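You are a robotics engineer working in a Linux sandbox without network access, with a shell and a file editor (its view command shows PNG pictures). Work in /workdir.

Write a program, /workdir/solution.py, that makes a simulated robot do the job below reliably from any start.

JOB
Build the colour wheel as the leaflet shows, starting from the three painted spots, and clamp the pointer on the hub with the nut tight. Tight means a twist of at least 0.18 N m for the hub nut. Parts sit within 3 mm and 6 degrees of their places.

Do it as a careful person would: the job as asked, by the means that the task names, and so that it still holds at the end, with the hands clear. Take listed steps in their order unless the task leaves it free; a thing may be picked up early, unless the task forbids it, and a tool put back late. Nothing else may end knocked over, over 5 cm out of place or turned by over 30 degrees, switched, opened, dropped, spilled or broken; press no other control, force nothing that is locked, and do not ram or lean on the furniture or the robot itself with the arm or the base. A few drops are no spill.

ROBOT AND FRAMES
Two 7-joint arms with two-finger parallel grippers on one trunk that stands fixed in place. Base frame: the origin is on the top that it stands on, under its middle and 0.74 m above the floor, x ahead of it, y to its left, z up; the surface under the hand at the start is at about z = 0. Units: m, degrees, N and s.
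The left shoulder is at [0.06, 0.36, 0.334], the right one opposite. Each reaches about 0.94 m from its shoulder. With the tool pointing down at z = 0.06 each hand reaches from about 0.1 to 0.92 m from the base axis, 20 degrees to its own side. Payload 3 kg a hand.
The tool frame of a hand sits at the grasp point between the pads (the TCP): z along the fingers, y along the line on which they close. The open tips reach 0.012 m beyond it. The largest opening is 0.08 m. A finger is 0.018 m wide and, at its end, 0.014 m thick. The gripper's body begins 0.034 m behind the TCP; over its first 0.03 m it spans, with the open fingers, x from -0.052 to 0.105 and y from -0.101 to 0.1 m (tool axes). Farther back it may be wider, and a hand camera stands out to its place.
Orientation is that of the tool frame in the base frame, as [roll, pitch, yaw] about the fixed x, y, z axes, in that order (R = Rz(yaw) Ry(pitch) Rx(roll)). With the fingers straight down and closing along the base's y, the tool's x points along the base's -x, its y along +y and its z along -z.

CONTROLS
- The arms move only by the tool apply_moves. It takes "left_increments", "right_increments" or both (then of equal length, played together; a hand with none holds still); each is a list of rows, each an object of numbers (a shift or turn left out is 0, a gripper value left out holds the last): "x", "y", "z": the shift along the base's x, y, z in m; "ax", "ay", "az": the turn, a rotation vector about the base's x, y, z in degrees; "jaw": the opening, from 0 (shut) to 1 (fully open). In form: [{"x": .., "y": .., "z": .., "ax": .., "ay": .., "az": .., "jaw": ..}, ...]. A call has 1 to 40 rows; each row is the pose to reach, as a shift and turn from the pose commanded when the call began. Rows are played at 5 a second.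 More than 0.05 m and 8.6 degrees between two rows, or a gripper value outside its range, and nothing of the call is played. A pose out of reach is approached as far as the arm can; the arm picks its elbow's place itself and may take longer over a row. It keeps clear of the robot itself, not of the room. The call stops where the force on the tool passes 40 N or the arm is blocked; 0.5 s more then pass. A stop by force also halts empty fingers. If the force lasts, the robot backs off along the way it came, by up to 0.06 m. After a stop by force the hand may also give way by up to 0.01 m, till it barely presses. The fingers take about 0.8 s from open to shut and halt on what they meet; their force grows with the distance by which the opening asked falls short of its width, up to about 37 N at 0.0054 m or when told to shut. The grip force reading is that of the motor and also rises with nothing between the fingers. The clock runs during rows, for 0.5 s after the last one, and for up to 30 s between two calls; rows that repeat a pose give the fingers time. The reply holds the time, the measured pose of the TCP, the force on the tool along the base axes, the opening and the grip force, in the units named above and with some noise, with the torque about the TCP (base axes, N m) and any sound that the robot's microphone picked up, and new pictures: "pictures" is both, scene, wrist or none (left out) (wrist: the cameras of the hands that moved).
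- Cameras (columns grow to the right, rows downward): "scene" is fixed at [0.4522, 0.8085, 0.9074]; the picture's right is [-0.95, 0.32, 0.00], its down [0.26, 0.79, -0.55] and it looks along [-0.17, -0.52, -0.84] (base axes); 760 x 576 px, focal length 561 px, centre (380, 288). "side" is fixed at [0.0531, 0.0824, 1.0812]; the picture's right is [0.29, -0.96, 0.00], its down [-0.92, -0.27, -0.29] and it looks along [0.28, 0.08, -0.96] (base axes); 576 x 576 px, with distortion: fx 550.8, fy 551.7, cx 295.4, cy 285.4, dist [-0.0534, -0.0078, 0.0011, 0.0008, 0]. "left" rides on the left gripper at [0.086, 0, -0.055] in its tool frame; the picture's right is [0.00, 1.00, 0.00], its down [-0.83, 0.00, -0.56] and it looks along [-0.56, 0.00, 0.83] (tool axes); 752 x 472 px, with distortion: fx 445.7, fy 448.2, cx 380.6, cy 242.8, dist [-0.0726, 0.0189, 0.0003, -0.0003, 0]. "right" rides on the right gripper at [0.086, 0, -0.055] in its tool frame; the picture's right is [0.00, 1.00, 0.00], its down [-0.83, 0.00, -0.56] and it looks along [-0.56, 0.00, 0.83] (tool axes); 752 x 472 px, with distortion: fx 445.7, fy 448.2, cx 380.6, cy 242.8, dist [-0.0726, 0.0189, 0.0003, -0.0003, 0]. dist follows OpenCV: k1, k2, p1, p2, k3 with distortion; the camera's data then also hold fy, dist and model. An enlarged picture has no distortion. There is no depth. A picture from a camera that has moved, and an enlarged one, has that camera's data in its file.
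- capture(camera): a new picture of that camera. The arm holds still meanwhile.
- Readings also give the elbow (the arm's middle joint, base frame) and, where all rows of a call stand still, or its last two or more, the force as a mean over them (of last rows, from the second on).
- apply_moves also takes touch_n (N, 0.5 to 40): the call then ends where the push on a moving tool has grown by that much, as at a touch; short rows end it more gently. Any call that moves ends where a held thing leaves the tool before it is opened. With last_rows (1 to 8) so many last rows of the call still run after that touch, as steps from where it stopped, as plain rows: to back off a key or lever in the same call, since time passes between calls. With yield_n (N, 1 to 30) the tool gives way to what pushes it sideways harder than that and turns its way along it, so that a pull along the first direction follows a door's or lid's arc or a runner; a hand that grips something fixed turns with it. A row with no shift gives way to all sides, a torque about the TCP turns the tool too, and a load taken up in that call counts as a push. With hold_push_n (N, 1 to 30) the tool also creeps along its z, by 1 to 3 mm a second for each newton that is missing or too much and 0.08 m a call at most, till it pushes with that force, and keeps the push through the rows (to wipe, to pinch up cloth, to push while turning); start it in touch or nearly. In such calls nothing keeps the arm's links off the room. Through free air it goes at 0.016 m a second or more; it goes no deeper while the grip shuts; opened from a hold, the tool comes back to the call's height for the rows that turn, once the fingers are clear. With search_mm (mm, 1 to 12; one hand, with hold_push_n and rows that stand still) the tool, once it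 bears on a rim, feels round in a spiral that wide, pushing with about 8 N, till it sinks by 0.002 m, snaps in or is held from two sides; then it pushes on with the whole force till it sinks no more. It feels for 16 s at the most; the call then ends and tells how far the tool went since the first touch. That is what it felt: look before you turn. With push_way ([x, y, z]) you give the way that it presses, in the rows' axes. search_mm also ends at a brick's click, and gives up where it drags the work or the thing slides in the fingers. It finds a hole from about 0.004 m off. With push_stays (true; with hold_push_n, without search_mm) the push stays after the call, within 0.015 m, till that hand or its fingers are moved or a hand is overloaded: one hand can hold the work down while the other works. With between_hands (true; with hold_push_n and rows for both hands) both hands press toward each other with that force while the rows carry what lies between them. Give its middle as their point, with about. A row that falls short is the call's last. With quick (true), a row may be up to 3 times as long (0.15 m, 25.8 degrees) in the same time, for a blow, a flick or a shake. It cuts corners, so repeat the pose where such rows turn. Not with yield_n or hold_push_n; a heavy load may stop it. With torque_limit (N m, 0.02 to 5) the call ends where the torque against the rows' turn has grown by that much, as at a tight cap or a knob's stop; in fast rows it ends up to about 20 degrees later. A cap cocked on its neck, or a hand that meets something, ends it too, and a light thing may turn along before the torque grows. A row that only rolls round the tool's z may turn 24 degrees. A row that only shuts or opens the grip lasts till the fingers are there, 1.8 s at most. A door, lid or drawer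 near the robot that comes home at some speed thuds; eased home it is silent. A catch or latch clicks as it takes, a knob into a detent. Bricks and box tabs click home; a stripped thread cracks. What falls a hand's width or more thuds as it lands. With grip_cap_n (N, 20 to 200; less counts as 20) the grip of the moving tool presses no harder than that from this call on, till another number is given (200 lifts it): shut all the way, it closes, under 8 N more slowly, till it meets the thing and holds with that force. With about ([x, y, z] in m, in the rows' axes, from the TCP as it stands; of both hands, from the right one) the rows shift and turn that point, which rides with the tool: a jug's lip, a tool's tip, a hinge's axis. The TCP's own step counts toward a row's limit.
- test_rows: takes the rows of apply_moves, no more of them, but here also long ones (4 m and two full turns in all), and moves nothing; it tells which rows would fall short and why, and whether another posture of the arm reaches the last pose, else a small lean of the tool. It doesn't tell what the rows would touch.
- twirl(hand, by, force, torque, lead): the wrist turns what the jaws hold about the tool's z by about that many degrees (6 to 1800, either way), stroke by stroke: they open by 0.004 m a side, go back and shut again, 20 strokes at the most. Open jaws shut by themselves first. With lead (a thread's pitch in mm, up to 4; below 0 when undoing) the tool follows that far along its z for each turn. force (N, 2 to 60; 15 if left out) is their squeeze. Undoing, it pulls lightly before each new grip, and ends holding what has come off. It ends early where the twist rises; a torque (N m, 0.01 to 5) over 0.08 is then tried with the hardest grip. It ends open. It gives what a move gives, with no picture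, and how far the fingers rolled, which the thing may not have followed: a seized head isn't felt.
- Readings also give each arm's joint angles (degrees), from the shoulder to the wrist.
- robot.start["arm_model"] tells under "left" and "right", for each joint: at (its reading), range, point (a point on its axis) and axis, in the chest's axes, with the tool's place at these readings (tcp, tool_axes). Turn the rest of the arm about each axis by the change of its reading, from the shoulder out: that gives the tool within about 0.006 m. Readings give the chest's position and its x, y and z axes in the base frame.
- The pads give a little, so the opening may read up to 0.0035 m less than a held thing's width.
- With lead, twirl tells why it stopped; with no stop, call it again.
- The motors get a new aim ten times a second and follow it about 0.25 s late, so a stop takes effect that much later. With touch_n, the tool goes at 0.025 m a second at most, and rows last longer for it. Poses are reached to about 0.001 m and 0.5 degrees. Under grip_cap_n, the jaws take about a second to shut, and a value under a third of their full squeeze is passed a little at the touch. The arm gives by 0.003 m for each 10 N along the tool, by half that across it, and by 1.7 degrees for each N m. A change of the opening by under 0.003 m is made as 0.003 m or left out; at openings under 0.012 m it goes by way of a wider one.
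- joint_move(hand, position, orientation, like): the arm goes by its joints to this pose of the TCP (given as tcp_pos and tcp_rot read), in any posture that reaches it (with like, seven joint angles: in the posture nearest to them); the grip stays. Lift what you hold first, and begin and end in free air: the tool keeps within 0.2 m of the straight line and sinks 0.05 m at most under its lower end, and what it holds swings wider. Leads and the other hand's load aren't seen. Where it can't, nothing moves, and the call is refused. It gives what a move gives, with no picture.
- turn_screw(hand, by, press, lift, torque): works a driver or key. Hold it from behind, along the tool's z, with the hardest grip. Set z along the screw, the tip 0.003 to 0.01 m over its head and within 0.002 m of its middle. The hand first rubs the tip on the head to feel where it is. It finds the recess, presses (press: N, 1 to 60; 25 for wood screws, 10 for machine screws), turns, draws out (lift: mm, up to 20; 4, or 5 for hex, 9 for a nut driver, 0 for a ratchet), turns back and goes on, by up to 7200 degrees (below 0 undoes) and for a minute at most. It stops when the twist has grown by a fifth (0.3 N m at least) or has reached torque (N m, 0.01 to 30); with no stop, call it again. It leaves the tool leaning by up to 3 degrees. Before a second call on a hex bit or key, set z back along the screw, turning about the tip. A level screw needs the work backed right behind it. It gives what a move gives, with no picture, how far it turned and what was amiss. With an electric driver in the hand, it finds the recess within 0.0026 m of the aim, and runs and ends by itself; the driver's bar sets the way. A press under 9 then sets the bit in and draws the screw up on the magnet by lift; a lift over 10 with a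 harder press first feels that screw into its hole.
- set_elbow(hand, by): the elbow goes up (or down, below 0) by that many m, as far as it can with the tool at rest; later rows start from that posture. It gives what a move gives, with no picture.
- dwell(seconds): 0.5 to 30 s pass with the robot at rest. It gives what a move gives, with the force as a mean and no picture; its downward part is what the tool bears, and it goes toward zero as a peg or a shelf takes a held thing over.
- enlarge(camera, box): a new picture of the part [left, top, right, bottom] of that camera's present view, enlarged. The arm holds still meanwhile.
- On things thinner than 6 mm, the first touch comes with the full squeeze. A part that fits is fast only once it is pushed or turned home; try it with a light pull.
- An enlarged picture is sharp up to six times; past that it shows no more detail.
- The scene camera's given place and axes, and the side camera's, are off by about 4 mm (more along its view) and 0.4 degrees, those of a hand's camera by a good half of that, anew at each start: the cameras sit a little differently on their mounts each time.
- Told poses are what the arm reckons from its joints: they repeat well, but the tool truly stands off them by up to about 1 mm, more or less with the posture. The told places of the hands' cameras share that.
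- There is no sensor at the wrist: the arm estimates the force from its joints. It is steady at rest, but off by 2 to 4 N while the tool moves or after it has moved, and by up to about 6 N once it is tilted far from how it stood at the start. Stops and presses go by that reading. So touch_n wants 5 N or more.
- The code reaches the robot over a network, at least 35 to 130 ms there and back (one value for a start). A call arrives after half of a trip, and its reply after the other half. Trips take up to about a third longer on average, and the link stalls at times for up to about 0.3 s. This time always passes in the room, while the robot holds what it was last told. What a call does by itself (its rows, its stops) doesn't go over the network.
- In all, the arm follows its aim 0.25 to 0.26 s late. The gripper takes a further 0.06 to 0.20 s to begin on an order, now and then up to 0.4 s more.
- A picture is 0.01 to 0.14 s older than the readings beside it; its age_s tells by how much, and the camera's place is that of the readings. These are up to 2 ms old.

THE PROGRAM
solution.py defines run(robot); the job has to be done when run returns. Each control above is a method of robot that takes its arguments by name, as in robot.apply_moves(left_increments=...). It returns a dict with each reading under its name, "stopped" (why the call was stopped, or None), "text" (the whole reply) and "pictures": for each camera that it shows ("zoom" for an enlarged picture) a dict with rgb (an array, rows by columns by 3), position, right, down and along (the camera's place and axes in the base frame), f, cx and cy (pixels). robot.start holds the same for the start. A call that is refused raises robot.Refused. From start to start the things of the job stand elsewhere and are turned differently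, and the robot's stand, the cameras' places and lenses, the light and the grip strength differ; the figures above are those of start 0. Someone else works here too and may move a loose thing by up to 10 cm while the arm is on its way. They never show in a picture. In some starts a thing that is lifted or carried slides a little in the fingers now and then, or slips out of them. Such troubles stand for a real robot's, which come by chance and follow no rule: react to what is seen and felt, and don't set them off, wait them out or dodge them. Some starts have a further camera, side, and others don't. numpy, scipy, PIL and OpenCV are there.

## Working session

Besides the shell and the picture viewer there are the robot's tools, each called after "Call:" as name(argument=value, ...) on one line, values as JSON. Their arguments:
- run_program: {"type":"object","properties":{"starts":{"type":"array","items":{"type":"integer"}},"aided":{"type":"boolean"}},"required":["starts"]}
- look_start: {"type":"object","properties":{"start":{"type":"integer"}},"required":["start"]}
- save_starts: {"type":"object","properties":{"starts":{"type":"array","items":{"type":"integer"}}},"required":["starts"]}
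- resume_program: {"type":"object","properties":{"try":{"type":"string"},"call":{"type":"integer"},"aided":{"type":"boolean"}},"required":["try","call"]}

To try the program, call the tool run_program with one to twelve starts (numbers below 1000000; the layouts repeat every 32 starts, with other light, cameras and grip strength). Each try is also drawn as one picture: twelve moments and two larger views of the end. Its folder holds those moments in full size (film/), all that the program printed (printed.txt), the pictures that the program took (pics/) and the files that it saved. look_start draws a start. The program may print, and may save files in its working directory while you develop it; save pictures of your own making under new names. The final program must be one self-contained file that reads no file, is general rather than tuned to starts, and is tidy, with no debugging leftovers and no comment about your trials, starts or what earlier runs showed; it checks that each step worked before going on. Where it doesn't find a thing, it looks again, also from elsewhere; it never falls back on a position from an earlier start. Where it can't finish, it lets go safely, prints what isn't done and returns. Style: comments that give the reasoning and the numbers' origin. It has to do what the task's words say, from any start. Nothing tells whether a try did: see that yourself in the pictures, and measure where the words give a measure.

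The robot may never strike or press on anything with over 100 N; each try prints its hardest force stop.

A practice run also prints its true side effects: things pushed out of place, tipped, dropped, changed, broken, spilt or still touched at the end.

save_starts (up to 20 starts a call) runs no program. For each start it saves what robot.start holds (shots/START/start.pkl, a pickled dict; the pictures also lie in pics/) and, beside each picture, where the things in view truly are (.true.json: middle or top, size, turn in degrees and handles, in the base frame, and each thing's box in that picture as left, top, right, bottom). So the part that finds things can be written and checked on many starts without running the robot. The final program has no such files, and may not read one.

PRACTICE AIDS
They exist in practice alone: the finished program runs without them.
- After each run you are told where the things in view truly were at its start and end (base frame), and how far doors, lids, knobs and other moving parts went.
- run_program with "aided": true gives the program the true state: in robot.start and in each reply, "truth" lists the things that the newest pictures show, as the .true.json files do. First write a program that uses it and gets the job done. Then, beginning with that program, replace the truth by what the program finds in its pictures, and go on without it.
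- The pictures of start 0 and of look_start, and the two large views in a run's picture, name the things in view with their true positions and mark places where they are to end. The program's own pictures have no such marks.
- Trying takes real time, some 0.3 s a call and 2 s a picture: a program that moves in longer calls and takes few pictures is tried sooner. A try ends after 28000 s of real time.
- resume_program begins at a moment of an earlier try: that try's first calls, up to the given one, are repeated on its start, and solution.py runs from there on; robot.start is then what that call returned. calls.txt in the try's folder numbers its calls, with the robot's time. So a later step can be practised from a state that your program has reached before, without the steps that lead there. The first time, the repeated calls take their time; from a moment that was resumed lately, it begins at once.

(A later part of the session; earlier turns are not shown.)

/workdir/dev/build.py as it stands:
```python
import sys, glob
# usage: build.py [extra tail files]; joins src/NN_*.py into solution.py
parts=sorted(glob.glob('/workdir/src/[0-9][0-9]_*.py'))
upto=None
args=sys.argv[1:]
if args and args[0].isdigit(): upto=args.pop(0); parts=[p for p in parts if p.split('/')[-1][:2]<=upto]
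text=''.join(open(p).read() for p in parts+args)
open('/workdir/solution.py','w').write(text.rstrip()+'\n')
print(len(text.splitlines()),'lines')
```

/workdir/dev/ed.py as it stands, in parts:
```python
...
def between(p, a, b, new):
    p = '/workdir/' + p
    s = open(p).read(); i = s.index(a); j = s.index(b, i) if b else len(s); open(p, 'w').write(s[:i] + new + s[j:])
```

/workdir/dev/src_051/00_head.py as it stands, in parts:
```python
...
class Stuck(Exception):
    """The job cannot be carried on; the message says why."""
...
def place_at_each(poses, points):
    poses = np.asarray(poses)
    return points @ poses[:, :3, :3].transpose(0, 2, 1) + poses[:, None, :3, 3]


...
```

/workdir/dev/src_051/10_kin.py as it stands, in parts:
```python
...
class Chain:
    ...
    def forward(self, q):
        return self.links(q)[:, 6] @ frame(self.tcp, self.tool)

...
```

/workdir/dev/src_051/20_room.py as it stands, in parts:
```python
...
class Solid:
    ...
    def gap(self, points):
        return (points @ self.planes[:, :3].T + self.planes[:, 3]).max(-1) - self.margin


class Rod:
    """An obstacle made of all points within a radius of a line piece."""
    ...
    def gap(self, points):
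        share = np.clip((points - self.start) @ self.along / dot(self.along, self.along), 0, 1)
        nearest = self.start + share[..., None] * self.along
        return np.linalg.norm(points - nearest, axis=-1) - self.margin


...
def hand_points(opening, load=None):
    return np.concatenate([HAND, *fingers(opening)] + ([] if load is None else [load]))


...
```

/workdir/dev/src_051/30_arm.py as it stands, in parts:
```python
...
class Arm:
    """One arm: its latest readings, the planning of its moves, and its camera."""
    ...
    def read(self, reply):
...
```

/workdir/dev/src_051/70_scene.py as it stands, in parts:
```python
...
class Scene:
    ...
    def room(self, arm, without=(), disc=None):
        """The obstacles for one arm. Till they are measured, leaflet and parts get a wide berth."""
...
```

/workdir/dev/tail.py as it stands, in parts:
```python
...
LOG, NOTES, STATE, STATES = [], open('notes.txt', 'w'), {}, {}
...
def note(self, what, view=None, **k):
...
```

```bash
cd /workdir && cat > dev/x20.py <<'E'

_jm = Arm.joint_move
def jm(self, q):
    q0, t0 = self.q, STATE.get('clock', 0)
    try:
        return _jm(self, q)
    finally:
        P = self.chain.forward(np.linspace(q0, q, 40))[:, :3, 3]
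        off = Rod(P[0], P[-1] + 1e-9, 0).gap(P).max()
        note(None, 'JM', side=self.side, a=np.round(q0, 1), b=np.round(q, 1), got=np.round(self.q, 1), dt=float(STATE['clock'] - t0), off=float(off * 1e3), sink=float((min(P[0, 2], P[-1, 2]) - P[:, 2].min()) * 1e3), load=self.load is not None)
        if STATE.get('n', 0) > LIMIT: raise Stuck('enough')
Arm.joint_move = jm
LIMIT = 57
E
python3 dev/build.py dev/tail.py dev/x20.py
```

```text
2172 lines
```

Call:
run_program(starts=[3081])

```text
start 3081: the program crashed; ended at 137 s after 59 calls; force stops 1, the hardest at 78 N; side effects: none; picture: runs/057_start3081/film.png
truly, at the start (base frame, m): colour wheel disc middle [0.355, 0.25, 0.028], turned -90.0 degrees; primrose tint tile middle [0.315, -0.139, 0.011], turned -90.0 degrees; peach tint tile middle [0.185, -0.083, 0.01], turned 6.0 degrees; rose tint tile middle [0.457, 0.674, 0.011], turned 89.0 degrees; lilac tint tile middle [0.216, -0.022, 0.011], turned 177.0 degrees; sky tint tile middle [0.353, 0.048, 0.011], turned -74.0 degrees; mint tint tile middle [0.315, 0.455, 0.011], turned -90.0 degrees; yellow hue tile middle [0.253, 0.474, 0.011], turned 173.0 degrees; yellow orange hue tile middle [0.315, 0.547, 0.011], turned -90.0 degrees; orange hue tile middle [0.472, 0.007, 0.011], turned 20.0 degrees; red orange hue tile middle [0.315, 0.639, 0.011], turned -90.0 degrees; red hue tile middle [0.31, -0.046, 0.011], turned 110.0 degrees; red violet hue tile middle [0.395, 0.455, 0.011], turned -90.0 degrees; violet hue tile middle [0.401, -0.094, 0.011], turned -177.0 degrees; blue violet hue tile middle [0.235, 0.547, 0.011], turned -90.0 degrees; blue hue tile middle [0.241, -0.167, 0.011], turned -95.0 degrees
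truly, at the end (base frame, m): colour wheel disc middle [0.354, 0.243, 0.028], turned -90.0 degrees; primrose tint tile middle [0.315, -0.139, 0.011], turned -90.0 degrees; peach tint tile middle [0.185, -0.083, 0.01], turned 6.0 degrees; rose tint tile middle [0.457, 0.674, 0.011], turned 89.0 degrees; lilac tint tile middle [0.216, -0.022, 0.011], turned 177.0 degrees; sky tint tile middle [0.353, 0.048, 0.011], turned -74.0 degrees; mint tint tile middle [0.315, 0.455, 0.011], turned -90.0 degrees; yellow hue tile middle [0.253, 0.474, 0.011], turned 173.0 degrees; yellow orange hue tile middle [0.315, 0.547, 0.011], turned -90.0 degrees; orange hue tile middle [0.472, 0.007, 0.011], turned 20.0 degrees; red orange hue tile middle [0.315, 0.639, 0.011], turned -90.0 degrees; red hue tile middle [0.3, 0.151, 0.02], turned 150.0 degrees; red violet hue tile middle [0.395, 0.455, 0.011], turned -90.0 degrees; violet hue tile middle [0.401, -0.094, 0.011], turned -177.0 degrees; blue violet hue tile middle [0.235, 0.547, 0.011], turned -90.0 degrees; blue hue tile middle [0.241, -0.167, 0.011], turned -95.0 degrees
STUCK enough ['yellow', 'yellow-orange', 'orange', 'red-orange', 'red-violet', 'violet', 'blue-violet', 'blue', 'blue-green', 'green', 'yellow-green', 'primrose', 'peach', 'rose', 'lilac', 'sky', 'mint', 'pointer', 'nut']
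real 142 cpu 51 pictures 21 seated 1 tight False grip 33.6
Traceback (most recent call last):
  File "solution.py", line 2154, in run
    job.wind_up()
    ~~~~~~~~~~~^^
  File "solution.py", line 2062, in wind_up
    self.park(arm)
    ~~~~~~~~~^^^^^
  File "solution.py", line 1073, in park
    if arm.travel(room, [(30 * k, [pose]) for k, pose in enumerate(poses) if gaps[k] > 0.015]) is None:
       ~~~~~~~~~~^^^^^^^^^^^^^^^^^^^^^^^^^^^^^^^^^^^^^^^^^^^^^^^^^^^^^^^^^^^^^^^^^^^^^^^^^^^^^
  File "solution.py", line 441, in travel
    way = way[skip + 1:] if self.swing(way[skip]) else None
                            ~~~~~~~~~~^^^^^^^^^^^
  File "solution.py", line 449, in swing
    share = next((share for share in (1, 0.7, 0.5, 0.3, 0.15)
  File "solution.py", line 450, in <genexpr>
    if self.joint_move(self.q + share * (goal - self.q))), None)
       ~~~~~~~~~~~~~~~^^^^^^^^^^^^^^^^^^^^^^^^^^^^^^^^^^
  File "solution.py", line 2170, in jm
    if STATE.get('n', 0) > LIMIT: raise Stuck('enough')
                                  ^^^^^^^^^^^^^^^^^^^^^
<run_path>.Stuck: enough
```

```bash
cd /workdir && cp dev/final_052.py solution.py; grep -E " JM | stopped | why " runs/057_start3081/notes.txt | cut -c1-330
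```

```text
3 5s c1 JM side=right a=[39 -2.80 6.40 118 0.20 65 45] b=[-25 -34 0.00 150 0.00 64 0.00] got=[-24 -34 -0.70 150 -0.50 64 0.20] dt=2.70 off=93.10 sink=0.00 load=False
4 7s c1 JM side=left a=[-17 -30 0.80 144 0.40 66 -16] b=[28 -16 -2.70 131 -3.30 100 -4.00] got=[28 -16 -2.80 131 -3.40 100 -4.00] dt=2.10 off=24.50 sink=5.88 load=False
6 10s c2 JM side=left a=[28 -16 -2.90 131 -3.30 100 -4.00] b=[11 -4.40 2.90 138 8.00 80 10] got=[12 -4.50 2.20 138 8.00 80 9.90] dt=2.30 off=5.22 sink=0.00 load=False
8 12s c2 JM side=left a=[12 -4.50 2.30 138 7.90 80 9.80] b=[22 -8.50 3.10 160 -14 43 -24] got=[18 -8.50 7.50 160 -13 43 -24] dt=1.70 off=11.03 sink=0.00 load=False
10 18s c2 JM side=left a=[18 -8.60 7.40 160 -13 43 -24] b=[18 -13 2.00 162 0.90 31 -176] got=[22 -13 -2.10 162 -0.90 31 -175] dt=4.40 off=3.30 sink=0.00 load=False
12 26s c2 JM side=left a=[22 -13 -2.10 162 -0.90 31 -175] b=[24 -13 0.90 169 0.80 24 114] got=[21 -13 4.50 169 2.90 24 113] dt=7.60 off=1.55 sink=0.00 load=False
14 29s c2 JM side=left a=[21 -13 4.50 169 2.90 24 112] b=[50 -10 -34 172 -18 18 64] got=[46 -10 -30 172 -17 18 63] dt=2.00 off=2.35 sink=0.00 load=False
16 32s c3 JM side=left a=[46 -10 -30 172 -17 18 63] b=[23 -28 -0.20 150 -0.10 58 38] got=[22 -28 0.70 150 0.60 58 38] dt=2.20 off=23.29 sink=0.00 load=False
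18 35s c3 JM side=left a=[22 -28 0.60 150 0.50 58 38] b=[-0.80 4.50 -20 119 -10 89 -18] got=[0.40 4.40 -21 119 -10 89 -18] dt=2.60 off=38.91 sink=0.00 load=False
20 38s c3 JM side=left a=[0.40 4.50 -21 119 -10 89 -18] b=[-28 -18 0.70 144 -15 85 -22] got=[-27 -18 -0.20 144 -15 85 -22] dt=2.30 off=3.44 sink=0.00 load=False
22 42s c3 JM side=left a=[-27 -18 -0.20 144 -15 85 -22] b=[-70 -34 -0.00 150 -0.00 64 0.00] got=[-70 -34 0.10 150 0.20 64 -0.20] dt=2.10 off=16.22 sink=0.00 load=False
23 45s c3 JM side=right a=[-24 -34 -0.70 150 -0.50 64 0.20] b=[54 32 -1.30 92 38 67 64] got=[52 32 0.50 92 37 66 64] dt=3.10 off=172.73 sink=0.00 load=False
25 52s c4 JM side=right a=[52 32 0.50 92 37 66 64] b=[64 41 -0.00 90 0.00 50 -176] got=[65 41 -1.00 90 0.90 50 -176] dt=6.50 off=10.99 sink=0.00 load=False
27 56s c4 JM side=right a=[65 41 -1.00 90 0.90 50 -176] b=[67 24 -1.30 118 -65 21 -86] got=[67 24 -1.30 118 -65 21 -86] dt=3.00 off=27.48 sink=0.00 load=False
29 58s c4 JM side=right a=[67 24 -1.30 118 -64 21 -86] b=[62 33 0.50 102 -0.50 44 -42] got=[60 33 2.90 102 -2.40 44 -41] dt=2.30 off=19.56 sink=0.00 load=False
31 62s c4 JM side=right a=[60 33 2.90 102 -2.40 44 -41] b=[65 38 -1.00 99 0.90 43 34] got=[66 38 -1.00 99 0.90 44 34] dt=2.50 off=0.24 sink=0.00 load=False
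33 65s c4 JM side=right a=[65 38 -1.00 99 0.90 44 34] b=[34 13 -3.20 108 17 90 26] got=[34 13 -3.20 108 17 89 26] dt=2.40 off=37.88 sink=0.00 load=False
35 68s c4 JM side=right a=[34 13 -3.20 108 17 90 26] b=[42 -6.10 -2.10 132 21 82 32] got=[38 -6.10 1.90 132 22 82 32] dt=2.20 off=7.10 sink=0.00 load=False
37 102s c47 JM side=right a=[38 -6.10 1.90 132 22 82 32] b=[50 7.50 1.20 157 -0.80 13 -58] got=[47 7.60 3.60 157 -2.90 13 -56] dt=32.80 off=24.55 sink=0.00 load=False
44 112s c49 JM side=right a=[46 7.60 5.40 156 -2.50 17 -56] b=[66 27 -1.50 122 1.20 31 -86] got=[64 27 0.90 122 -0.60 31 -85] dt=1.70 off=12.77 sink=0.00 load=True
53 123s c49 JM side=right a=[64 27 1.40 122 -2.30 31 -83] b=[-25 -34 0.00 150 0.00 64 0.00] got=[-24 -34 -0.50 150 -0.40 64 0.60] dt=3.70 off=173.53 sink=0.00 load=False
54 126s c49 stopped why=stopped (left hand): the force on the tool passed its limit at 78 N (the readings are from after the stop); the commanded pose is now the measured one
54 126s c49 JM side=left a=[-70 -34 0.10 150 0.20 64 -0.20] b=[71 25 -0.30 126 -0.00 29 -24] got=[-25 28 43 142 6.70 68 -6.00] dt=3.00 off=336.53 sink=0.00 load=False
56 130s c49 JM side=left a=[-28 20 47 143 12 73 -8.20] b=[4.30 -12 0.60 143 19 79 26] got=[4.30 -12 0.60 144 19 78 26] dt=2.20 off=28.26 sink=0.00 load=False
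58 134s c51 JM side=left a=[4.20 -12 0.60 143 19 79 26] b=[61 31 1.80 89 17 89 28] got=[61 31 1.40 89 17 89 28] dt=3.60 off=83.64 sink=0.00 load=False
59 137s c51 JM side=left a=[61 31 1.40 89 17 89 28] b=[-9.40 1.40 15 124 10 72 16] got=[-3.70 1.20 9.60 124 11 72 16] dt=3.00 off=78.62 sink=0.00 load=False
```

```bash
cd /workdir && cat > dev/e1.py <<'E'
exec(open('dev/ed.py').read())
between('src/30_arm.py','''        poses = self.chain.forward(q)
        if self.load is not None:
            for track''','''        hand = place_at_each(poses, hand_points(self.opening, self.load))''','''        poses = self.chain.forward(q)
        stray, heights = np.abs(poses - np.linspace(poses[0], poses[-1], len(q))), poses[:, 2, 3]
        # Were the tool to stray 0.2 m from the straight line or to sink 0.05 m under its lower end,
        # the controller would take a way of its own, blind to the room.
        if np.linalg.norm(stray[:, :3, 3], axis=1).max() > 0.16 or min(heights[[0, -1]]) - min(heights) > 0.035:
            return False
        if self.load is not None and (stray[:, 2, 3].max() > 0.02 or stray[:, 2, 2].max() > 0.1):
            return False
''')
E
cat dev/ed.py; python3 dev/e1.py; grep -n "def passable" -A22 src/30_arm.py
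```

```text
def sub(p, a, b):
    p = '/workdir/' + p
    s = open(p).read(); assert s.count(a) == 1, (p, a, s.count(a)); open(p, 'w').write(s.replace(a, b))
def between(p, a, b, new):
    p = '/workdir/' + p
    s = open(p).read(); i = s.index(a); j = s.index(b, i) if b else len(s); open(p, 'w').write(s[:i] + new + s[j:])
104:    def passable(self, room, a, b):
105-        """Whether turning the joints evenly from a to b keeps clear, and a load low and level."""
106-        q = np.linspace(a, b, 3 + int(np.abs((b - a) * JOINT_WEIGHT).max() / 1.5))
107-        poses = self.chain.forward(q)
108-        stray, heights = np.abs(poses - np.linspace(poses[0], poses[-1], len(q))), poses[:, 2, 3]
109-        # Were the tool to stray 0.2 m from the straight line or to sink 0.05 m under its lower end,
110-        # the controller would take a way of its own, blind to the room.
111-        if np.linalg.norm(stray[:, :3, 3], axis=1).max() > 0.16 or min(heights[[0, -1]]) - min(heights) > 0.035:
112-            return False
113-        if self.load is not None and (stray[:, 2, 3].max() > 0.02 or stray[:, 2, 2].max() > 0.1):
114-            return False
115-        hand = place_at_each(poses, hand_points(self.opening, self.load))
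116-        gaps = np.minimum(gaps_to(room, hand), self.link_gaps(room, q))
117-        # The ends may be tight, but in between the way must not close in on anything and leave it again.
118-        before, after = np.maximum.accumulate(gaps, 1), np.maximum.accumulate(gaps[:, ::-1], 1)[:, ::-1]
119-        needed = np.minimum(np.minimum(before, after) - 0.002, 0.012)
120-        return gaps[:, -1].min() > -0.01 and np.all(gaps >= needed)
121-
122-    def halfway(self, room, a, b):
123-        """Clear postures near the middle of a and b, with the tool's height between theirs."""
124-        middle = self.chain.forward((a + b) / 2)[0]
125-        middle[2, 3] = self.chain.forward([a, b])[:, 2, 3].mean()
126-        shifts = np.concatenate([[0 * Z]] + [np.r_[ring(r, 8), [r * Z]] for r in (0.03, 0.07, 0.12, 0.2)])
```

```bash
cd /workdir && cat > dev/x20.py <<'E'

import json
_jm, _rd = Arm.joint_move, Arm.read
JM = open('jm.jsonl', 'w')
def rd(self, reply):
    STATE['cpu'] = time.process_time()
    return _rd(self, reply)
def jm(self, q):
    q0, t0, cpu, ok, load = self.q, STATE.get('clock', 0), time.process_time() - STATE.get('cpu', 0), None, self.load is not None
    try:
        ok = _jm(self, q)
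        return ok
    finally:
        P = self.chain.forward(np.linspace(q0, q, 40))[:, :3, 3]
        off = Rod(P[0], P[-1] + 1e-9, 0).gap(P).max()
        JM.write(json.dumps(dict(n=STATE.get('n', 0), side=self.side, a=q0.tolist(), b=q.tolist(), got=self.q.tolist(), dt=STATE['clock'] - t0, cpu=cpu, ok=ok, off=off, length=float(np.linalg.norm(np.diff(P, axis=0), axis=1).sum()), sink=min(P[0, 2], P[-1, 2]) - P[:, 2].min(), load=load)) + '\n'); JM.flush()
Arm.joint_move, Arm.read = jm, rd
E
python3 dev/build.py dev/tail.py dev/x20.py
```

```text
2179 lines
```

Call:
run_program(starts=[3081,3077,3079,3086,3073,3074,3078,3080,3088,3091,3095,3098], aided=true)

```text
start 3081: the program ran to its end; ended at 941 s after 603 calls; force stops 0; side effects: none; picture: runs/058_start3081/film.png
truly, at the start (base frame, m): colour wheel disc middle [0.355, 0.25, 0.028], turned -90.0 degrees; primrose tint tile middle [0.315, -0.139, 0.011], turned -90.0 degrees; peach tint tile middle [0.185, -0.083, 0.01], turned 6.0 degrees; rose tint tile middle [0.457, 0.674, 0.011], turned 89.0 degrees; lilac tint tile middle [0.216, -0.022, 0.011], turned 177.0 degrees; sky tint tile middle [0.353, 0.048, 0.011], turned -74.0 degrees; mint tint tile middle [0.315, 0.455, 0.011], turned -90.0 degrees; yellow hue tile middle [0.253, 0.474, 0.011], turned 173.0 degrees; yellow orange hue tile middle [0.315, 0.547, 0.011], turned -90.0 degrees; orange hue tile middle [0.472, 0.007, 0.011], turned 20.0 degrees; red orange hue tile middle [0.315, 0.639, 0.011], turned -90.0 degrees; red hue tile middle [0.31, -0.046, 0.011], turned 110.0 degrees; red violet hue tile middle [0.395, 0.455, 0.011], turned -90.0 degrees; violet hue tile middle [0.401, -0.094, 0.011], turned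 -177.0 degrees; blue violet hue tile middle [0.235, 0.547, 0.011], turned -90.0 degrees; blue hue tile middle [0.241, -0.167, 0.011], turned -95.0 degrees
truly, at the end (base frame, m): colour wheel disc middle [0.356, 0.253, 0.028], turned -110.0 degrees; primrose tint tile middle [0.398, 0.237, 0.02], turned -110.0 degrees; peach tint tile middle [0.364, 0.209, 0.02], turned -170.0 degrees; rose tint tile middle [0.322, 0.225, 0.02], turned 130.0 degrees; lilac tint tile middle [0.314, 0.268, 0.02], turned 70.0 degrees; sky tint tile middle [0.348, 0.297, 0.02], turned 11.0 degrees; mint tint tile middle [0.39, 0.282, 0.02], turned -50.0 degrees; yellow hue tile middle [0.456, 0.217, 0.02], turned -110.0 degrees; yellow orange hue tile middle [0.425, 0.171, 0.02], turned -140.0 degrees; orange hue tile middle [0.375, 0.148, 0.02], turned -170.0 degrees; red orange hue tile middle [0.319, 0.153, 0.02], turned 160.0 degrees; red hue tile middle [0.274, 0.184, 0.02], turned 130.0 degrees; red violet hue tile middle [0.251, 0.235, 0.02], turned 100.0 degrees; violet hue tile middle [0.255, 0.29, 0.02], turned 70.0 degrees; blue violet hue tile middle [0.287, 0.335, 0.02], turned 40.0 degrees; blue hue tile middle [0.337, 0.358, 0.02], turned 10.0 degrees
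real 1371 cpu 103 pictures 107 seated 20 tight True grip 33.8

start 3077: the program ran to its end; ended at 1119 s after 681 calls; force stops 0; side effects: none; picture: runs/058_start3077/film.png
truly, at the start (base frame, m): colour wheel disc middle [0.355, 0.3, 0.028], turned -90.0 degrees; primrose tint tile middle [0.5, -0.105, 0.011], turned 156.0 degrees; peach tint tile middle [0.358, 0.003, 0.011], turned 88.0 degrees; rose tint tile middle [0.5, 0.714, 0.011], turned 5.0 degrees; lilac tint tile middle [0.267, 0.003, 0.011], turned 159.0 degrees; sky tint tile middle [0.338, -0.092, 0.011], turned 83.0 degrees; mint tint tile middle [0.312, 0.534, 0.011], turned -62.0 degrees; yellow hue tile middle [0.228, 0.515, 0.011], turned -43.0 degrees; yellow orange hue tile middle [0.407, 0.646, 0.011], turned 158.0 degrees; orange hue tile middle [0.509, -0.015, 0.011], turned 30.0 degrees; red orange hue tile middle [0.315, 0.689, 0.011], turned -90.0 degrees; red hue tile middle [0.395, 0.095, 0.011], turned -90.0 degrees; red violet hue tile middle [0.395, 0.505, 0.011], turned -90.0 degrees; violet hue tile middle [0.405, -0.149, 0.009], turned -175.0 degrees; blue violet hue tile middle [0.21, 0.604, 0.011], turned -167.0 degrees; blue hue tile middle [0.234, -0.145, 0.01], turned -92.0 degrees
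truly, at the end (base frame, m): colour wheel disc middle [0.356, 0.296, 0.028], turned -82.0 degrees; primrose tint tile middle [0.401, 0.303, 0.02], turned -82.0 degrees; peach tint tile middle [0.384, 0.26, 0.02], turned -142.0 degrees; rose tint tile middle [0.34, 0.254, 0.02], turned 158.0 degrees; lilac tint tile middle [0.312, 0.29, 0.02], turned 98.0 degrees; sky tint tile middle [0.329, 0.331, 0.02], turned 38.0 degrees; mint tint tile middle [0.373, 0.337, 0.02], turned -22.0 degrees; yellow hue tile middle [0.462, 0.312, 0.02], turned -82.0 degrees; yellow orange hue tile middle [0.456, 0.257, 0.02], turned -112.0 degrees; orange hue tile middle [0.422, 0.212, 0.02], turned -142.0 degrees; red orange hue tile middle [0.372, 0.19, 0.02], turned -172.0 degrees; red hue tile middle [0.317, 0.197, 0.02], turned 158.0 degrees; red violet hue tile middle [0.272, 0.23, 0.02], turned 128.0 degrees; violet hue tile middle [0.251, 0.281, 0.02], turned 98.0 degrees; blue violet hue tile middle [0.257, 0.336, 0.02], turned 68.0 degrees; blue hue tile middle [0.291, 0.38, 0.02], turned 38.0 degrees
real 1571 cpu 121 pictures 116 seated 20 tight True grip 40.7

start 3079: the program ran to its end; ended at 1047 s after 667 calls; force stops 0; side effects: none; picture: runs/058_start3079/film.png
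truly, at the start (base frame, m): colour wheel disc middle [0.34, 0.296, 0.028], turned -90.0 degrees; primrose tint tile middle [0.304, -0.142, 0.011], turned -77.0 degrees; peach tint tile middle [0.487, -0.064, 0.011], turned -156.0 degrees; rose tint tile middle [0.372, 0.578, 0.011], turned 172.0 degrees; lilac tint tile middle [0.226, -0.01, 0.011], turned 165.0 degrees; sky tint tile middle [0.299, 0.091, 0.011], turned -90.0 degrees; mint tint tile middle [0.3, 0.501, 0.011], turned -90.0 degrees; yellow hue tile middle [0.181, 0.508, 0.011], turned -158.0 degrees; yellow orange hue tile middle [0.386, 0.683, 0.011], turned 145.0 degrees; orange hue tile middle [0.299, -0.001, 0.011], turned -90.0 degrees; red orange hue tile middle [0.293, 0.72, 0.011], turned 3.0 degrees; red hue tile middle [0.376, 0.044, 0.011], turned -166.0 degrees; red violet hue tile middle [0.38, 0.501, 0.011], turned -90.0 degrees; violet hue tile middle [0.394, -0.151, 0.01], turned -13.0 degrees; blue violet hue tile middle [0.183, 0.596, 0.011], turned -55.0 degrees; blue hue tile middle [0.186, -0.09, 0.011], turned -18.0 degrees
truly, at the end (base frame, m): colour wheel disc middle [0.341, 0.295, 0.028], turned -99.0 degrees; primrose tint tile middle [0.384, 0.288, 0.02], turned -99.0 degrees; peach tint tile middle [0.356, 0.254, 0.02], turned -160.0 degrees; rose tint tile middle [0.312, 0.261, 0.02], turned 141.0 degrees; lilac tint tile middle [0.297, 0.303, 0.02], turned 81.0 degrees; sky tint tile middle [0.324, 0.337, 0.02], turned 21.0 degrees; mint tint tile middle [0.369, 0.33, 0.02], turned -39.0 degrees; yellow hue tile middle [0.446, 0.279, 0.02], turned -99.0 degrees; yellow orange hue tile middle [0.423, 0.228, 0.02], turned -129.0 degrees; orange hue tile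 middle [0.379, 0.196, 0.02], turned -159.0 degrees; red orange hue tile middle [0.323, 0.19, 0.02], turned 171.0 degrees; red hue tile middle [0.273, 0.213, 0.02], turned 141.0 degrees; red violet hue tile middle [0.24, 0.257, 0.02], turned 111.0 degrees; violet hue tile middle [0.235, 0.313, 0.02], turned 81.0 degrees; blue violet hue tile middle [0.258, 0.363, 0.02], turned 51.0 degrees; blue hue tile middle [0.303, 0.396, 0.02], turned 21.0 degrees
real 1502 cpu 117 pictures 111 seated 20 tight True grip 35.7

start 3086: the program ran to its end; ended at 1078 s after 646 calls; force stops 0; side effects: none; picture: runs/058_start3086/film.png
truly, at the start (base frame, m): colour wheel disc middle [0.355, 0.2, 0.028], turned -90.0 degrees; primrose tint tile middle [0.462, -0.249, 0.009], turned -66.0 degrees; peach tint tile middle [0.527, -0.121, 0.01], turned -152.0 degrees; rose tint tile middle [0.411, 0.496, 0.011], turned -17.0 degrees; lilac tint tile middle [0.211, -0.099, 0.011], turned -30.0 degrees; sky tint tile middle [0.315, -0.005, 0.011], turned -90.0 degrees; mint tint tile middle [0.327, 0.394, 0.011], turned -127.0 degrees; yellow hue tile middle [0.243, 0.413, 0.011], turned -40.0 degrees; yellow orange hue tile middle [0.315, 0.497, 0.011], turned -90.0 degrees; orange hue tile middle [0.353, -0.125, 0.011], turned 142.0 degrees; red orange hue tile middle [0.314, 0.627, 0.011], turned 130.0 degrees; red hue tile middle [0.384, -0.041, 0.011], turned -172.0 degrees; red violet hue tile middle [0.411, 0.4, 0.011], turned -107.0 degrees; violet hue tile middle [0.32, -0.243, 0.01], turned 139.0 degrees; blue violet hue tile middle [0.193, 0.507, 0.011], turned -122.0 degrees; blue hue tile middle [0.203, -0.176, 0.011], turned 157.0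 degrees
truly, at the end (base frame, m): colour wheel disc middle [0.352, 0.199, 0.028], turned -109.0 degrees; primrose tint tile middle [0.393, 0.184, 0.02], turned -110.0 degrees; peach tint tile middle [0.36, 0.155, 0.02], turned -169.0 degrees; rose tint tile middle [0.318, 0.17, 0.02], turned 130.0 degrees; lilac tint tile middle [0.31, 0.214, 0.02], turned 70.0 degrees; sky tint tile middle [0.343, 0.243, 0.02], turned 11.0 degrees; mint tint tile middle [0.386, 0.228, 0.02], turned -49.0 degrees; yellow hue tile middle [0.453, 0.164, 0.02], turned -109.0 degrees; yellow orange hue tile middle [0.422, 0.118, 0.02], turned -139.0 degrees; orange hue tile middle [0.371, 0.094, 0.02], turned -169.0 degrees; red orange hue tile middle [0.316, 0.098, 0.02], turned 161.0 degrees; red hue tile middle [0.27, 0.129, 0.02], turned 131.0 degrees; red violet hue tile middle [0.247, 0.179, 0.02], turned 100.0 degrees; violet hue tile middle [0.251, 0.234, 0.02], turned 71.0 degrees; blue violet hue tile middle [0.282, 0.28, 0.02], turned 41.0 degrees; blue hue tile middle [0.331, 0.304, 0.02], turned 11.0 degrees
real 1470 cpu 110 pictures 109 seated 20 tight True grip 43.9

start 3073: the program ran to its end; ended at 988 s after 612 calls; force stops 0; side effects: none; picture: runs/058_start3073/film.png
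truly, at the start (base frame, m): colour wheel disc middle [0.355, 0.3, 0.028], turned -90.0 degrees; primrose tint tile middle [0.325, -0.148, 0.01], turned 75.0 degrees; peach tint tile middle [0.395, 0.003, 0.011], turned -90.0 degrees; rose tint tile middle [0.406, 0.627, 0.011], turned 151.0 degrees; lilac tint tile middle [0.206, -0.007, 0.011], turned -94.0 degrees; sky tint tile middle [0.363, 0.071, 0.011], turned -4.0 degrees; mint tint tile middle [0.376, 0.482, 0.011], turned 177.0 degrees; yellow hue tile middle [0.179, 0.503, 0.009], turned -5.0 degrees; yellow orange hue tile middle [0.285, 0.492, 0.011], turned 173.0 degrees; orange hue tile middle [0.315, 0.003, 0.011], turned -90.0 degrees; red orange hue tile middle [0.315, 0.689, 0.011], turned -90.0 degrees; red hue tile middle [0.471, -0.008, 0.011], turned -167.0 degrees; red violet hue tile middle [0.495, 0.728, 0.011], turned -18.0 degrees; violet hue tile middle [0.395, -0.089, 0.011], turned -90.0 degrees; blue violet hue tile middle [0.194, 0.591, 0.011], turned 130.0 degrees; blue hue tile middle [0.213, -0.128, 0.011], turned 96.0 degrees
truly, at the end (base frame, m): colour wheel disc middle [0.354, 0.299, 0.028], turned -90.0 degrees; primrose tint tile middle [0.399, 0.299, 0.02], turned -90.0 degrees; peach tint tile middle [0.377, 0.26, 0.02], turned -150.0 degrees; rose tint tile middle [0.332, 0.26, 0.02], turned 150.0 degrees; lilac tint tile middle [0.31, 0.299, 0.02], turned 90.0 degrees; sky tint tile middle [0.332, 0.337, 0.02], turned 30.0 degrees; mint tint tile middle [0.377, 0.337, 0.02], turned -30.0 degrees; yellow hue tile middle [0.462, 0.299, 0.02], turned -90.0 degrees; yellow orange hue tile middle [0.447, 0.245, 0.02], turned -120.0 degrees; orange hue tile middle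 [0.408, 0.206, 0.02], turned -150.0 degrees; red orange hue tile middle [0.355, 0.192, 0.02], turned -180.0 degrees; red hue tile middle [0.301, 0.206, 0.02], turned 150.0 degrees; red violet hue tile middle [0.262, 0.245, 0.02], turned 120.0 degrees; violet hue tile middle [0.247, 0.299, 0.02], turned 89.0 degrees; blue violet hue tile middle [0.261, 0.352, 0.02], turned 60.0 degrees; blue hue tile middle [0.301, 0.391, 0.02], turned 30.0 degrees
real 1425 cpu 102 pictures 103 seated 20 tight True grip 22.7

start 3074: the program ran to its end; ended at 1105 s after 697 calls; force stops 0; side effects: none; picture: runs/058_start3074/film.png
truly, at the start (base frame, m): colour wheel disc middle [0.355, 0.2, 0.028], turned -90.0 degrees; primrose tint tile middle [0.295, -0.244, 0.01], turned 80.0 degrees; peach tint tile middle [0.335, -0.109, 0.011], turned 135.0 degrees; rose tint tile middle [0.455, 0.628, 0.011], turned 111.0 degrees; lilac tint tile middle [0.246, -0.108, 0.011], turned -138.0 degrees; sky tint tile middle [0.48, 0.0, 0.011], turned -120.0 degrees; mint tint tile middle [0.315, 0.405, 0.011], turned -90.0 degrees; yellow hue tile middle [0.235, 0.405, 0.011], turned -90.0 degrees; yellow orange hue tile middle [0.282, 0.498, 0.011], turned 176.0 degrees; orange hue tile middle [0.371, -0.231, 0.011], turned 53.0 degrees; red orange hue tile middle [0.301, 0.616, 0.011], turned 87.0 degrees; red hue tile middle [0.331, -0.036, 0.011], turned 172.0 degrees; red violet hue tile middle [0.395, 0.405, 0.011], turned -90.0 degrees; violet hue tile middle [0.5, -0.16, 0.011], turned 30.0 degrees; blue violet hue tile middle [0.181, 0.496, 0.009], turned -28.0 degrees; blue hue tile middle [0.184, -0.237, 0.01], turned 20.0 degrees
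truly, at the end (base frame, m): colour wheel disc middle [0.358, 0.195, 0.028], turned -90.0 degrees; primrose tint tile middle [0.402, 0.195, 0.02], turned -89.0 degrees; peach tint tile middle [0.38, 0.157, 0.02], turned -149.0 degrees; rose tint tile middle [0.336, 0.156, 0.02], turned 150.0 degrees; lilac tint tile middle [0.313, 0.195, 0.02], turned 90.0 degrees; sky tint tile middle [0.335, 0.233, 0.02], turned 31.0 degrees; mint tint tile middle [0.38, 0.234, 0.02], turned -30.0 degrees; yellow hue tile middle [0.465, 0.196, 0.02], turned -90.0 degrees; yellow orange hue tile middle [0.451, 0.142, 0.02], turned -120.0 degrees; orange hue tile middle [0.412, 0.103, 0.02], turned -150.0 degrees; red orange hue tile middle [0.359, 0.088, 0.02], turned -180.0 degrees; red hue tile middle [0.305, 0.102, 0.02], turned 150.0 degrees; red violet hue tile middle [0.266, 0.141, 0.02], turned 120.0 degrees; violet hue tile middle [0.251, 0.194, 0.02], turned 90.0 degrees; blue violet hue tile middle [0.265, 0.248, 0.02], turned 60.0 degrees; blue hue tile middle [0.304, 0.288, 0.02], turned 30.0 degrees
real 1544 cpu 126 pictures 117 seated 20 tight True grip 34.0

start 3078: the program ran to its end; ended at 1073 s after 680 calls; force stops 0; side effects: none; picture: runs/058_start3078/film.png
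truly, at the start (base frame, m): colour wheel disc middle [0.355, 0.3, 0.028], turned -90.0 degrees; primrose tint tile middle [0.315, -0.089, 0.011], turned -90.0 degrees; peach tint tile middle [0.527, -0.015, 0.009], turned 101.0 degrees; rose tint tile middle [0.395, 0.597, 0.011], turned -90.0 degrees; lilac tint tile middle [0.381, -0.072, 0.011], turned -108.0 degrees; sky tint tile middle [0.315, 0.095, 0.011], turned -90.0 degrees; mint tint tile middle [0.318, 0.495, 0.011], turned 125.0 degrees; yellow hue tile middle [0.229, 0.497, 0.011], turned -58.0 degrees; yellow orange hue tile middle [0.318, 0.61, 0.011], turned 153.0 degrees; orange hue tile middle [0.487, -0.114, 0.011], turned -56.0 degrees; red orange hue tile middle [0.33, 0.73, 0.011], turned 143.0 degrees; red hue tile middle [0.395, 0.095, 0.011], turned -90.0 degrees; red violet hue tile middle [0.395, 0.505, 0.011], turned -90.0 degrees; violet hue tile middle [0.449, -0.022, 0.011], turned -88.0 degrees; blue violet hue tile middle [0.235, 0.597, 0.011], turned -90.0 degrees; blue hue tile middle [0.216, -0.125, 0.011], turned -67.0 degrees
truly, at the end (base frame, m): colour wheel disc middle [0.35, 0.301, 0.028], turned -101.0 degrees; primrose tint tile middle [0.394, 0.293, 0.02], turned -101.0 degrees; peach tint tile middle [0.364, 0.259, 0.02], turned -161.0 degrees; rose tint tile middle [0.32, 0.267, 0.02], turned 139.0 degrees; lilac tint tile middle [0.306, 0.309, 0.02], turned 79.0 degrees; sky tint tile middle [0.335, 0.343, 0.02], turned 19.0 degrees; mint tint tile middle [0.379, 0.335, 0.02], turned -41.0 degrees; yellow hue tile middle [0.455, 0.281, 0.02], turned -101.0 degrees; yellow orange hue tile middle [0.43, 0.231, 0.02], turned -131.0 degrees; orange hue tile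 middle [0.385, 0.2, 0.02], turned -161.0 degrees; red orange hue tile middle [0.33, 0.196, 0.02], turned 169.0 degrees; red hue tile middle [0.28, 0.22, 0.02], turned 139.0 degrees; red violet hue tile middle [0.249, 0.266, 0.02], turned 109.0 degrees; violet hue tile middle [0.245, 0.321, 0.02], turned 79.0 degrees; blue violet hue tile middle [0.269, 0.371, 0.02], turned 49.0 degrees; blue hue tile middle [0.315, 0.402, 0.02], turned 19.0 degrees
real 1506 cpu 117 pictures 112 seated 20 tight True grip 31.9

start 3080: the program ran to its end; ended at 1155 s after 735 calls; force stops 1, the hardest at 40 N; side effects: none; picture: runs/058_start3080/film.png
truly, at the start (base frame, m): colour wheel disc middle [0.272, 0.208, 0.028], turned 90.0 degrees; primrose tint tile middle [0.265, -0.189, 0.011], turned -90.0 degrees; peach tint tile middle [0.379, -0.086, 0.011], turned 124.0 degrees; rose tint tile middle [0.345, 0.497, 0.011], turned -90.0 degrees; lilac tint tile middle [0.146, -0.087, 0.011], turned -150.0 degrees; sky tint tile middle [0.256, -0.034, 0.011], turned -153.0 degrees; mint tint tile middle [0.265, 0.405, 0.011], turned -90.0 degrees; yellow hue tile middle [0.197, 0.4, 0.011], turned 81.0 degrees; yellow orange hue tile middle [0.225, 0.511, 0.011], turned 164.0 degrees; orange hue tile middle [0.423, 0.001, 0.011], turned 156.0 degrees; red orange hue tile middle [0.308, 0.599, 0.011], turned -170.0 degrees; red hue tile middle [0.345, -0.005, 0.011], turned -90.0 degrees; red violet hue tile middle [0.345, 0.405, 0.011], turned -90.0 degrees; violet hue tile middle [0.39, -0.18, 0.011], turned -165.0 degrees; blue violet hue tile middle [0.132, 0.497, 0.01], turned 134.0 degrees; blue hue tile middle [0.184, -0.224, 0.011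], turned 101.0 degrees
truly, at the end (base frame, m): colour wheel disc middle [0.272, 0.207, 0.028], turned 91.0 degrees; primrose tint tile middle [0.228, 0.207, 0.02], turned 91.0 degrees; peach tint tile middle [0.25, 0.246, 0.02], turned 31.0 degrees; rose tint tile middle [0.294, 0.247, 0.02], turned -29.0 degrees; lilac tint tile middle [0.317, 0.208, 0.02], turned -89.0 degrees; sky tint tile middle [0.296, 0.169, 0.02], turned -149.0 degrees; mint tint tile middle [0.25, 0.168, 0.02], turned 151.0 degrees; yellow hue tile middle [0.166, 0.205, 0.02], turned 91.0 degrees; yellow orange hue tile middle [0.179, 0.259, 0.02], turned 61.0 degrees; orange hue tile middle [0.217, 0.299, 0.02], turned 31.0 degrees; red orange hue tile middle [0.271, 0.314, 0.02], turned 1.0 degrees; red hue tile middle [0.325, 0.301, 0.02], turned -29.0 degrees; red violet hue tile middle [0.364, 0.262, 0.02], turned -59.0 degrees; violet hue tile middle [0.38, 0.209, 0.02], turned -89.0 degrees; blue violet hue tile middle [0.366, 0.155, 0.02], turned -119.0 degrees; blue hue tile middle [0.327, 0.116, 0.02], turned -149.0 degrees
real 1618 cpu 132 pictures 114 seated 20 tight True grip 41.9

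start 3088: the program ran to its end; ended at 1097 s after 641 calls; force stops 0; side effects: none; picture: runs/058_start3088/film.png
truly, at the start (base frame, m): colour wheel disc middle [0.352, 0.289, 0.028], turned -90.0 degrees; primrose tint tile middle [0.284, -0.145, 0.011], turned -161.0 degrees; peach tint tile middle [0.236, -0.004, 0.011], turned -69.0 degrees; rose tint tile middle [0.39, 0.587, 0.011], turned -90.0 degrees; lilac tint tile middle [0.372, -0.105, 0.011], turned -122.0 degrees; sky tint tile middle [0.313, 0.084, 0.011], turned -90.0 degrees; mint tint tile middle [0.31, 0.494, 0.011], turned -90.0 degrees; yellow hue tile middle [0.186, 0.504, 0.011], turned 178.0 degrees; yellow orange hue tile middle [0.31, 0.586, 0.011], turned -90.0 degrees; orange hue tile middle [0.313, -0.008, 0.011], turned -90.0 degrees; red orange hue tile middle [0.323, 0.688, 0.011], turned -29.0 degrees; red hue tile middle [0.393, 0.085, 0.011], turned -90.0 degrees; red violet hue tile middle [0.39, 0.495, 0.011], turned -90.0 degrees; violet hue tile middle [0.454, -0.084, 0.011], turned -12.0 degrees; blue violet hue tile middle [0.187, 0.593, 0.011], turned 71.0 degrees; blue hue tile middle [0.193, -0.134, 0.011], turned -84.0 degrees
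truly, at the end (base frame, m): colour wheel disc middle [0.353, 0.289, 0.028], turned -90.0 degrees; primrose tint tile middle [0.398, 0.289, 0.02], turned -90.0 degrees; peach tint tile middle [0.375, 0.251, 0.02], turned -149.0 degrees; rose tint tile middle [0.331, 0.25, 0.02], turned 151.0 degrees; lilac tint tile middle [0.308, 0.288, 0.02], turned 90.0 degrees; sky tint tile middle [0.331, 0.328, 0.02], turned 30.0 degrees; mint tint tile middle [0.375, 0.327, 0.02], turned -30.0 degrees; yellow hue tile middle [0.46, 0.29, 0.02], turned -90.0 degrees; yellow orange hue tile middle [0.446, 0.236, 0.02], turned -119.0 degrees; orange hue tile middle [0.408, 0.197, 0.02], turned -150.0 degrees; red orange hue tile middle [0.354, 0.182, 0.02], turned -179.0 degrees; red hue tile middle [0.3, 0.196, 0.02], turned 150.0 degrees; red violet hue tile middle [0.26, 0.235, 0.02], turned 120.0 degrees; violet hue tile middle [0.247, 0.288, 0.02], turned 90.0 degrees; blue violet hue tile middle [0.26, 0.342, 0.02], turned 60.0 degrees; blue hue tile middle [0.299, 0.381, 0.02], turned 30.0 degrees
real 1536 cpu 136 pictures 113 seated 20 tight True grip 39.1

start 3091: the program ran to its end; ended at 1138 s after 698 calls; force stops 0; side effects: none; picture: runs/058_start3091/film.png
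truly, at the start (base frame, m): colour wheel disc middle [0.33, 0.28, 0.028], turned -88.0 degrees; primrose tint tile middle [0.302, -0.11, 0.011], turned -88.0 degrees; peach tint tile middle [0.466, -0.044, 0.011], turned -168.0 degrees; rose tint tile middle [0.361, 0.578, 0.011], turned -88.0 degrees; lilac tint tile middle [0.219, -0.021, 0.011], turned -88.0 degrees; sky tint tile middle [0.296, 0.096, 0.011], turned -8.0 degrees; mint tint tile middle [0.284, 0.484, 0.011], turned -88.0 degrees; yellow hue tile middle [0.232, 0.474, 0.011], turned -91.0 degrees; yellow orange hue tile middle [0.281, 0.576, 0.011], turned -88.0 degrees; orange hue tile middle [0.299, -0.018, 0.011], turned -88.0 degrees; red orange hue tile middle [0.298, 0.694, 0.011], turned 157.0 degrees; red hue tile middle [0.376, 0.076, 0.011], turned -88.0 degrees; red violet hue tile middle [0.364, 0.486, 0.011], turned -88.0 degrees; violet hue tile middle [0.367, -0.038, 0.011], turned -4.0 degrees; blue violet hue tile middle [0.201, 0.573, 0.011], turned -88.0 degrees; blue hue tile middle [0.203, -0.107, 0.011], turned 148.0 degrees
truly, at the end (base frame, m): colour wheel disc middle [0.328, 0.278, 0.028], turned -108.0 degrees; primrose tint tile middle [0.37, 0.264, 0.02], turned -108.0 degrees; peach tint tile middle [0.337, 0.235, 0.02], turned -168.0 degrees; rose tint tile middle [0.295, 0.249, 0.02], turned 132.0 degrees; lilac tint tile middle [0.286, 0.292, 0.02], turned 72.0 degrees; sky tint tile middle [0.319, 0.322, 0.02], turned 12.0 degrees; mint tint tile middle [0.361, 0.308, 0.02], turned -48.0 degrees; yellow hue tile middle [0.43, 0.245, 0.02], turned -108.0 degrees; yellow orange hue tile middle [0.4, 0.199, 0.02], turned -138.0 degrees; orange hue tile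 middle [0.35, 0.174, 0.02], turned -168.0 degrees; red orange hue tile middle [0.295, 0.177, 0.02], turned 162.0 degrees; red hue tile middle [0.249, 0.207, 0.02], turned 132.0 degrees; red violet hue tile middle [0.224, 0.256, 0.02], turned 102.0 degrees; violet hue tile middle [0.227, 0.312, 0.02], turned 72.0 degrees; blue violet hue tile middle [0.256, 0.358, 0.02], turned 42.0 degrees; blue hue tile middle [0.306, 0.383, 0.02], turned 12.0 degrees
real 1568 cpu 141 pictures 122 seated 20 tight True grip 28.9

start 3095: the program ran to its end; ended at 1167 s after 711 calls; force stops 1, the hardest at 40 N; side effects: none; picture: runs/058_start3095/film.png
truly, at the start (base frame, m): colour wheel disc middle [0.305, 0.2, 0.028], turned -90.0 degrees; primrose tint tile middle [0.3, -0.246, 0.01], turned -89.0 degrees; peach tint tile middle [0.32, -0.172, 0.011], turned -158.0 degrees; rose tint tile middle [0.345, 0.497, 0.011], turned -90.0 degrees; lilac tint tile middle [0.185, -0.097, 0.011], turned -90.0 degrees; sky tint tile middle [0.265, -0.005, 0.011], turned -90.0 degrees; mint tint tile middle [0.274, 0.419, 0.011], turned -180.0 degrees; yellow hue tile middle [0.182, 0.38, 0.011], turned -1.0 degrees; yellow orange hue tile middle [0.265, 0.497, 0.011], turned -90.0 degrees; orange hue tile middle [0.343, -0.086, 0.011], turned -165.0 degrees; red orange hue tile middle [0.256, 0.609, 0.011], turned 118.0 degrees; red hue tile middle [0.345, -0.005, 0.011], turned -90.0 degrees; red violet hue tile middle [0.345, 0.405, 0.011], turned -90.0 degrees; violet hue tile middle [0.406, -0.216, 0.011], turned 178.0 degrees; blue violet hue tile middle [0.185, 0.497, 0.011], turned -90.0 degrees; blue hue tile middle [0.204, -0.232,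 0.011], turned -108.0 degrees
truly, at the end (base frame, m): colour wheel disc middle [0.307, 0.202, 0.028], turned -109.0 degrees; primrose tint tile middle [0.349, 0.188, 0.02], turned -109.0 degrees; peach tint tile middle [0.315, 0.159, 0.02], turned -169.0 degrees; rose tint tile middle [0.273, 0.173, 0.02], turned 131.0 degrees; lilac tint tile middle [0.265, 0.217, 0.02], turned 71.0 degrees; sky tint tile middle [0.299, 0.246, 0.02], turned 11.0 degrees; mint tint tile middle [0.341, 0.231, 0.02], turned -49.0 degrees; yellow hue tile middle [0.408, 0.167, 0.02], turned -109.0 degrees; yellow orange hue tile middle [0.377, 0.121, 0.02], turned -139.0 degrees; orange hue tile middle [0.327, 0.097, 0.02], turned -169.0 degrees; red orange hue tile middle [0.271, 0.101, 0.02], turned 161.0 degrees; red hue tile middle [0.226, 0.132, 0.02], turned 131.0 degrees; red violet hue tile middle [0.202, 0.182, 0.02], turned 101.0 degrees; violet hue tile middle [0.206, 0.237, 0.02], turned 71.0 degrees; blue violet hue tile middle [0.237, 0.283, 0.02], turned 41.0 degrees; blue hue tile middle [0.287, 0.307, 0.02], turned 11.0 degrees
real 1617 cpu 133 pictures 114 seated 20 tight True grip 36.9

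start 3098: the program ran to its end; ended at 1143 s after 696 calls; force stops 1, the hardest at 40 N; side effects: none; picture: runs/058_start3098/film.png
truly, at the start (base frame, m): colour wheel disc middle [0.312, 0.298, 0.028], turned -1.0 degrees; primrose tint tile middle [0.336, -0.077, 0.011], turned -124.0 degrees; peach tint tile middle [0.413, 0.006, 0.011], turned 95.0 degrees; rose tint tile middle [0.497, 0.72, 0.011], turned 113.0 degrees; lilac tint tile middle [0.311, 0.018, 0.011], turned -139.0 degrees; sky tint tile middle [0.315, 0.095, 0.011], turned -90.0 degrees; mint tint tile middle [0.304, 0.49, 0.011], turned -91.0 degrees; yellow hue tile middle [0.362, 0.51, 0.011], turned 84.0 degrees; yellow orange hue tile middle [0.209, 0.507, 0.011], turned -153.0 degrees; orange hue tile middle [0.481, 0.093, 0.011], turned 81.0 degrees; red orange hue tile middle [0.315, 0.689, 0.011], turned -90.0 degrees; red hue tile middle [0.38, 0.113, 0.011], turned 176.0 degrees; red violet hue tile middle [0.422, 0.505, 0.011], turned -91.0 degrees; violet hue tile middle [0.457, -0.136, 0.011], turned -19.0 degrees; blue violet hue tile middle [0.39, 0.602, 0.011], turned -130.0 degrees; blue hue tile middle [0.192, -0.096, 0.011], turned 145.0 degrees
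truly, at the end (base frame, m): colour wheel disc middle [0.307, 0.297, 0.028], turned 18.0 degrees; primrose tint tile middle [0.293, 0.34, 0.02], turned 18.0 degrees; peach tint tile middle [0.337, 0.33, 0.02], turned -42.0 degrees; rose tint tile middle [0.351, 0.287, 0.02], turned -102.0 degrees; lilac tint tile middle [0.321, 0.255, 0.02], turned -162.0 degrees; sky tint tile middle [0.277, 0.264, 0.02], turned 138.0 degrees; mint tint tile middle [0.264, 0.307, 0.02], turned 78.0 degrees; yellow hue tile middle [0.275, 0.399, 0.02], turned 17.0 degrees; yellow orange hue tile middle [0.33, 0.402, 0.02], turned -12.0 degrees; orange hue tile middle [0.379, 0.376, 0.02], turned -42.0 degrees; red orange hue tile middle [0.41, 0.33, 0.02], turned -72.0 degrees; red hue tile middle [0.412, 0.274, 0.02], turned -102.0 degrees; red violet hue tile middle [0.387, 0.225, 0.02], turned -132.0 degrees; violet hue tile middle [0.341, 0.195, 0.02], turned -162.0 degrees; blue violet hue tile middle [0.285, 0.192, 0.02], turned 168.0 degrees; blue hue tile middle [0.236, 0.218, 0.02], turned 138.0 degrees
real 1574 cpu 129 pictures 120 seated 20 tight True grip 37.0
```

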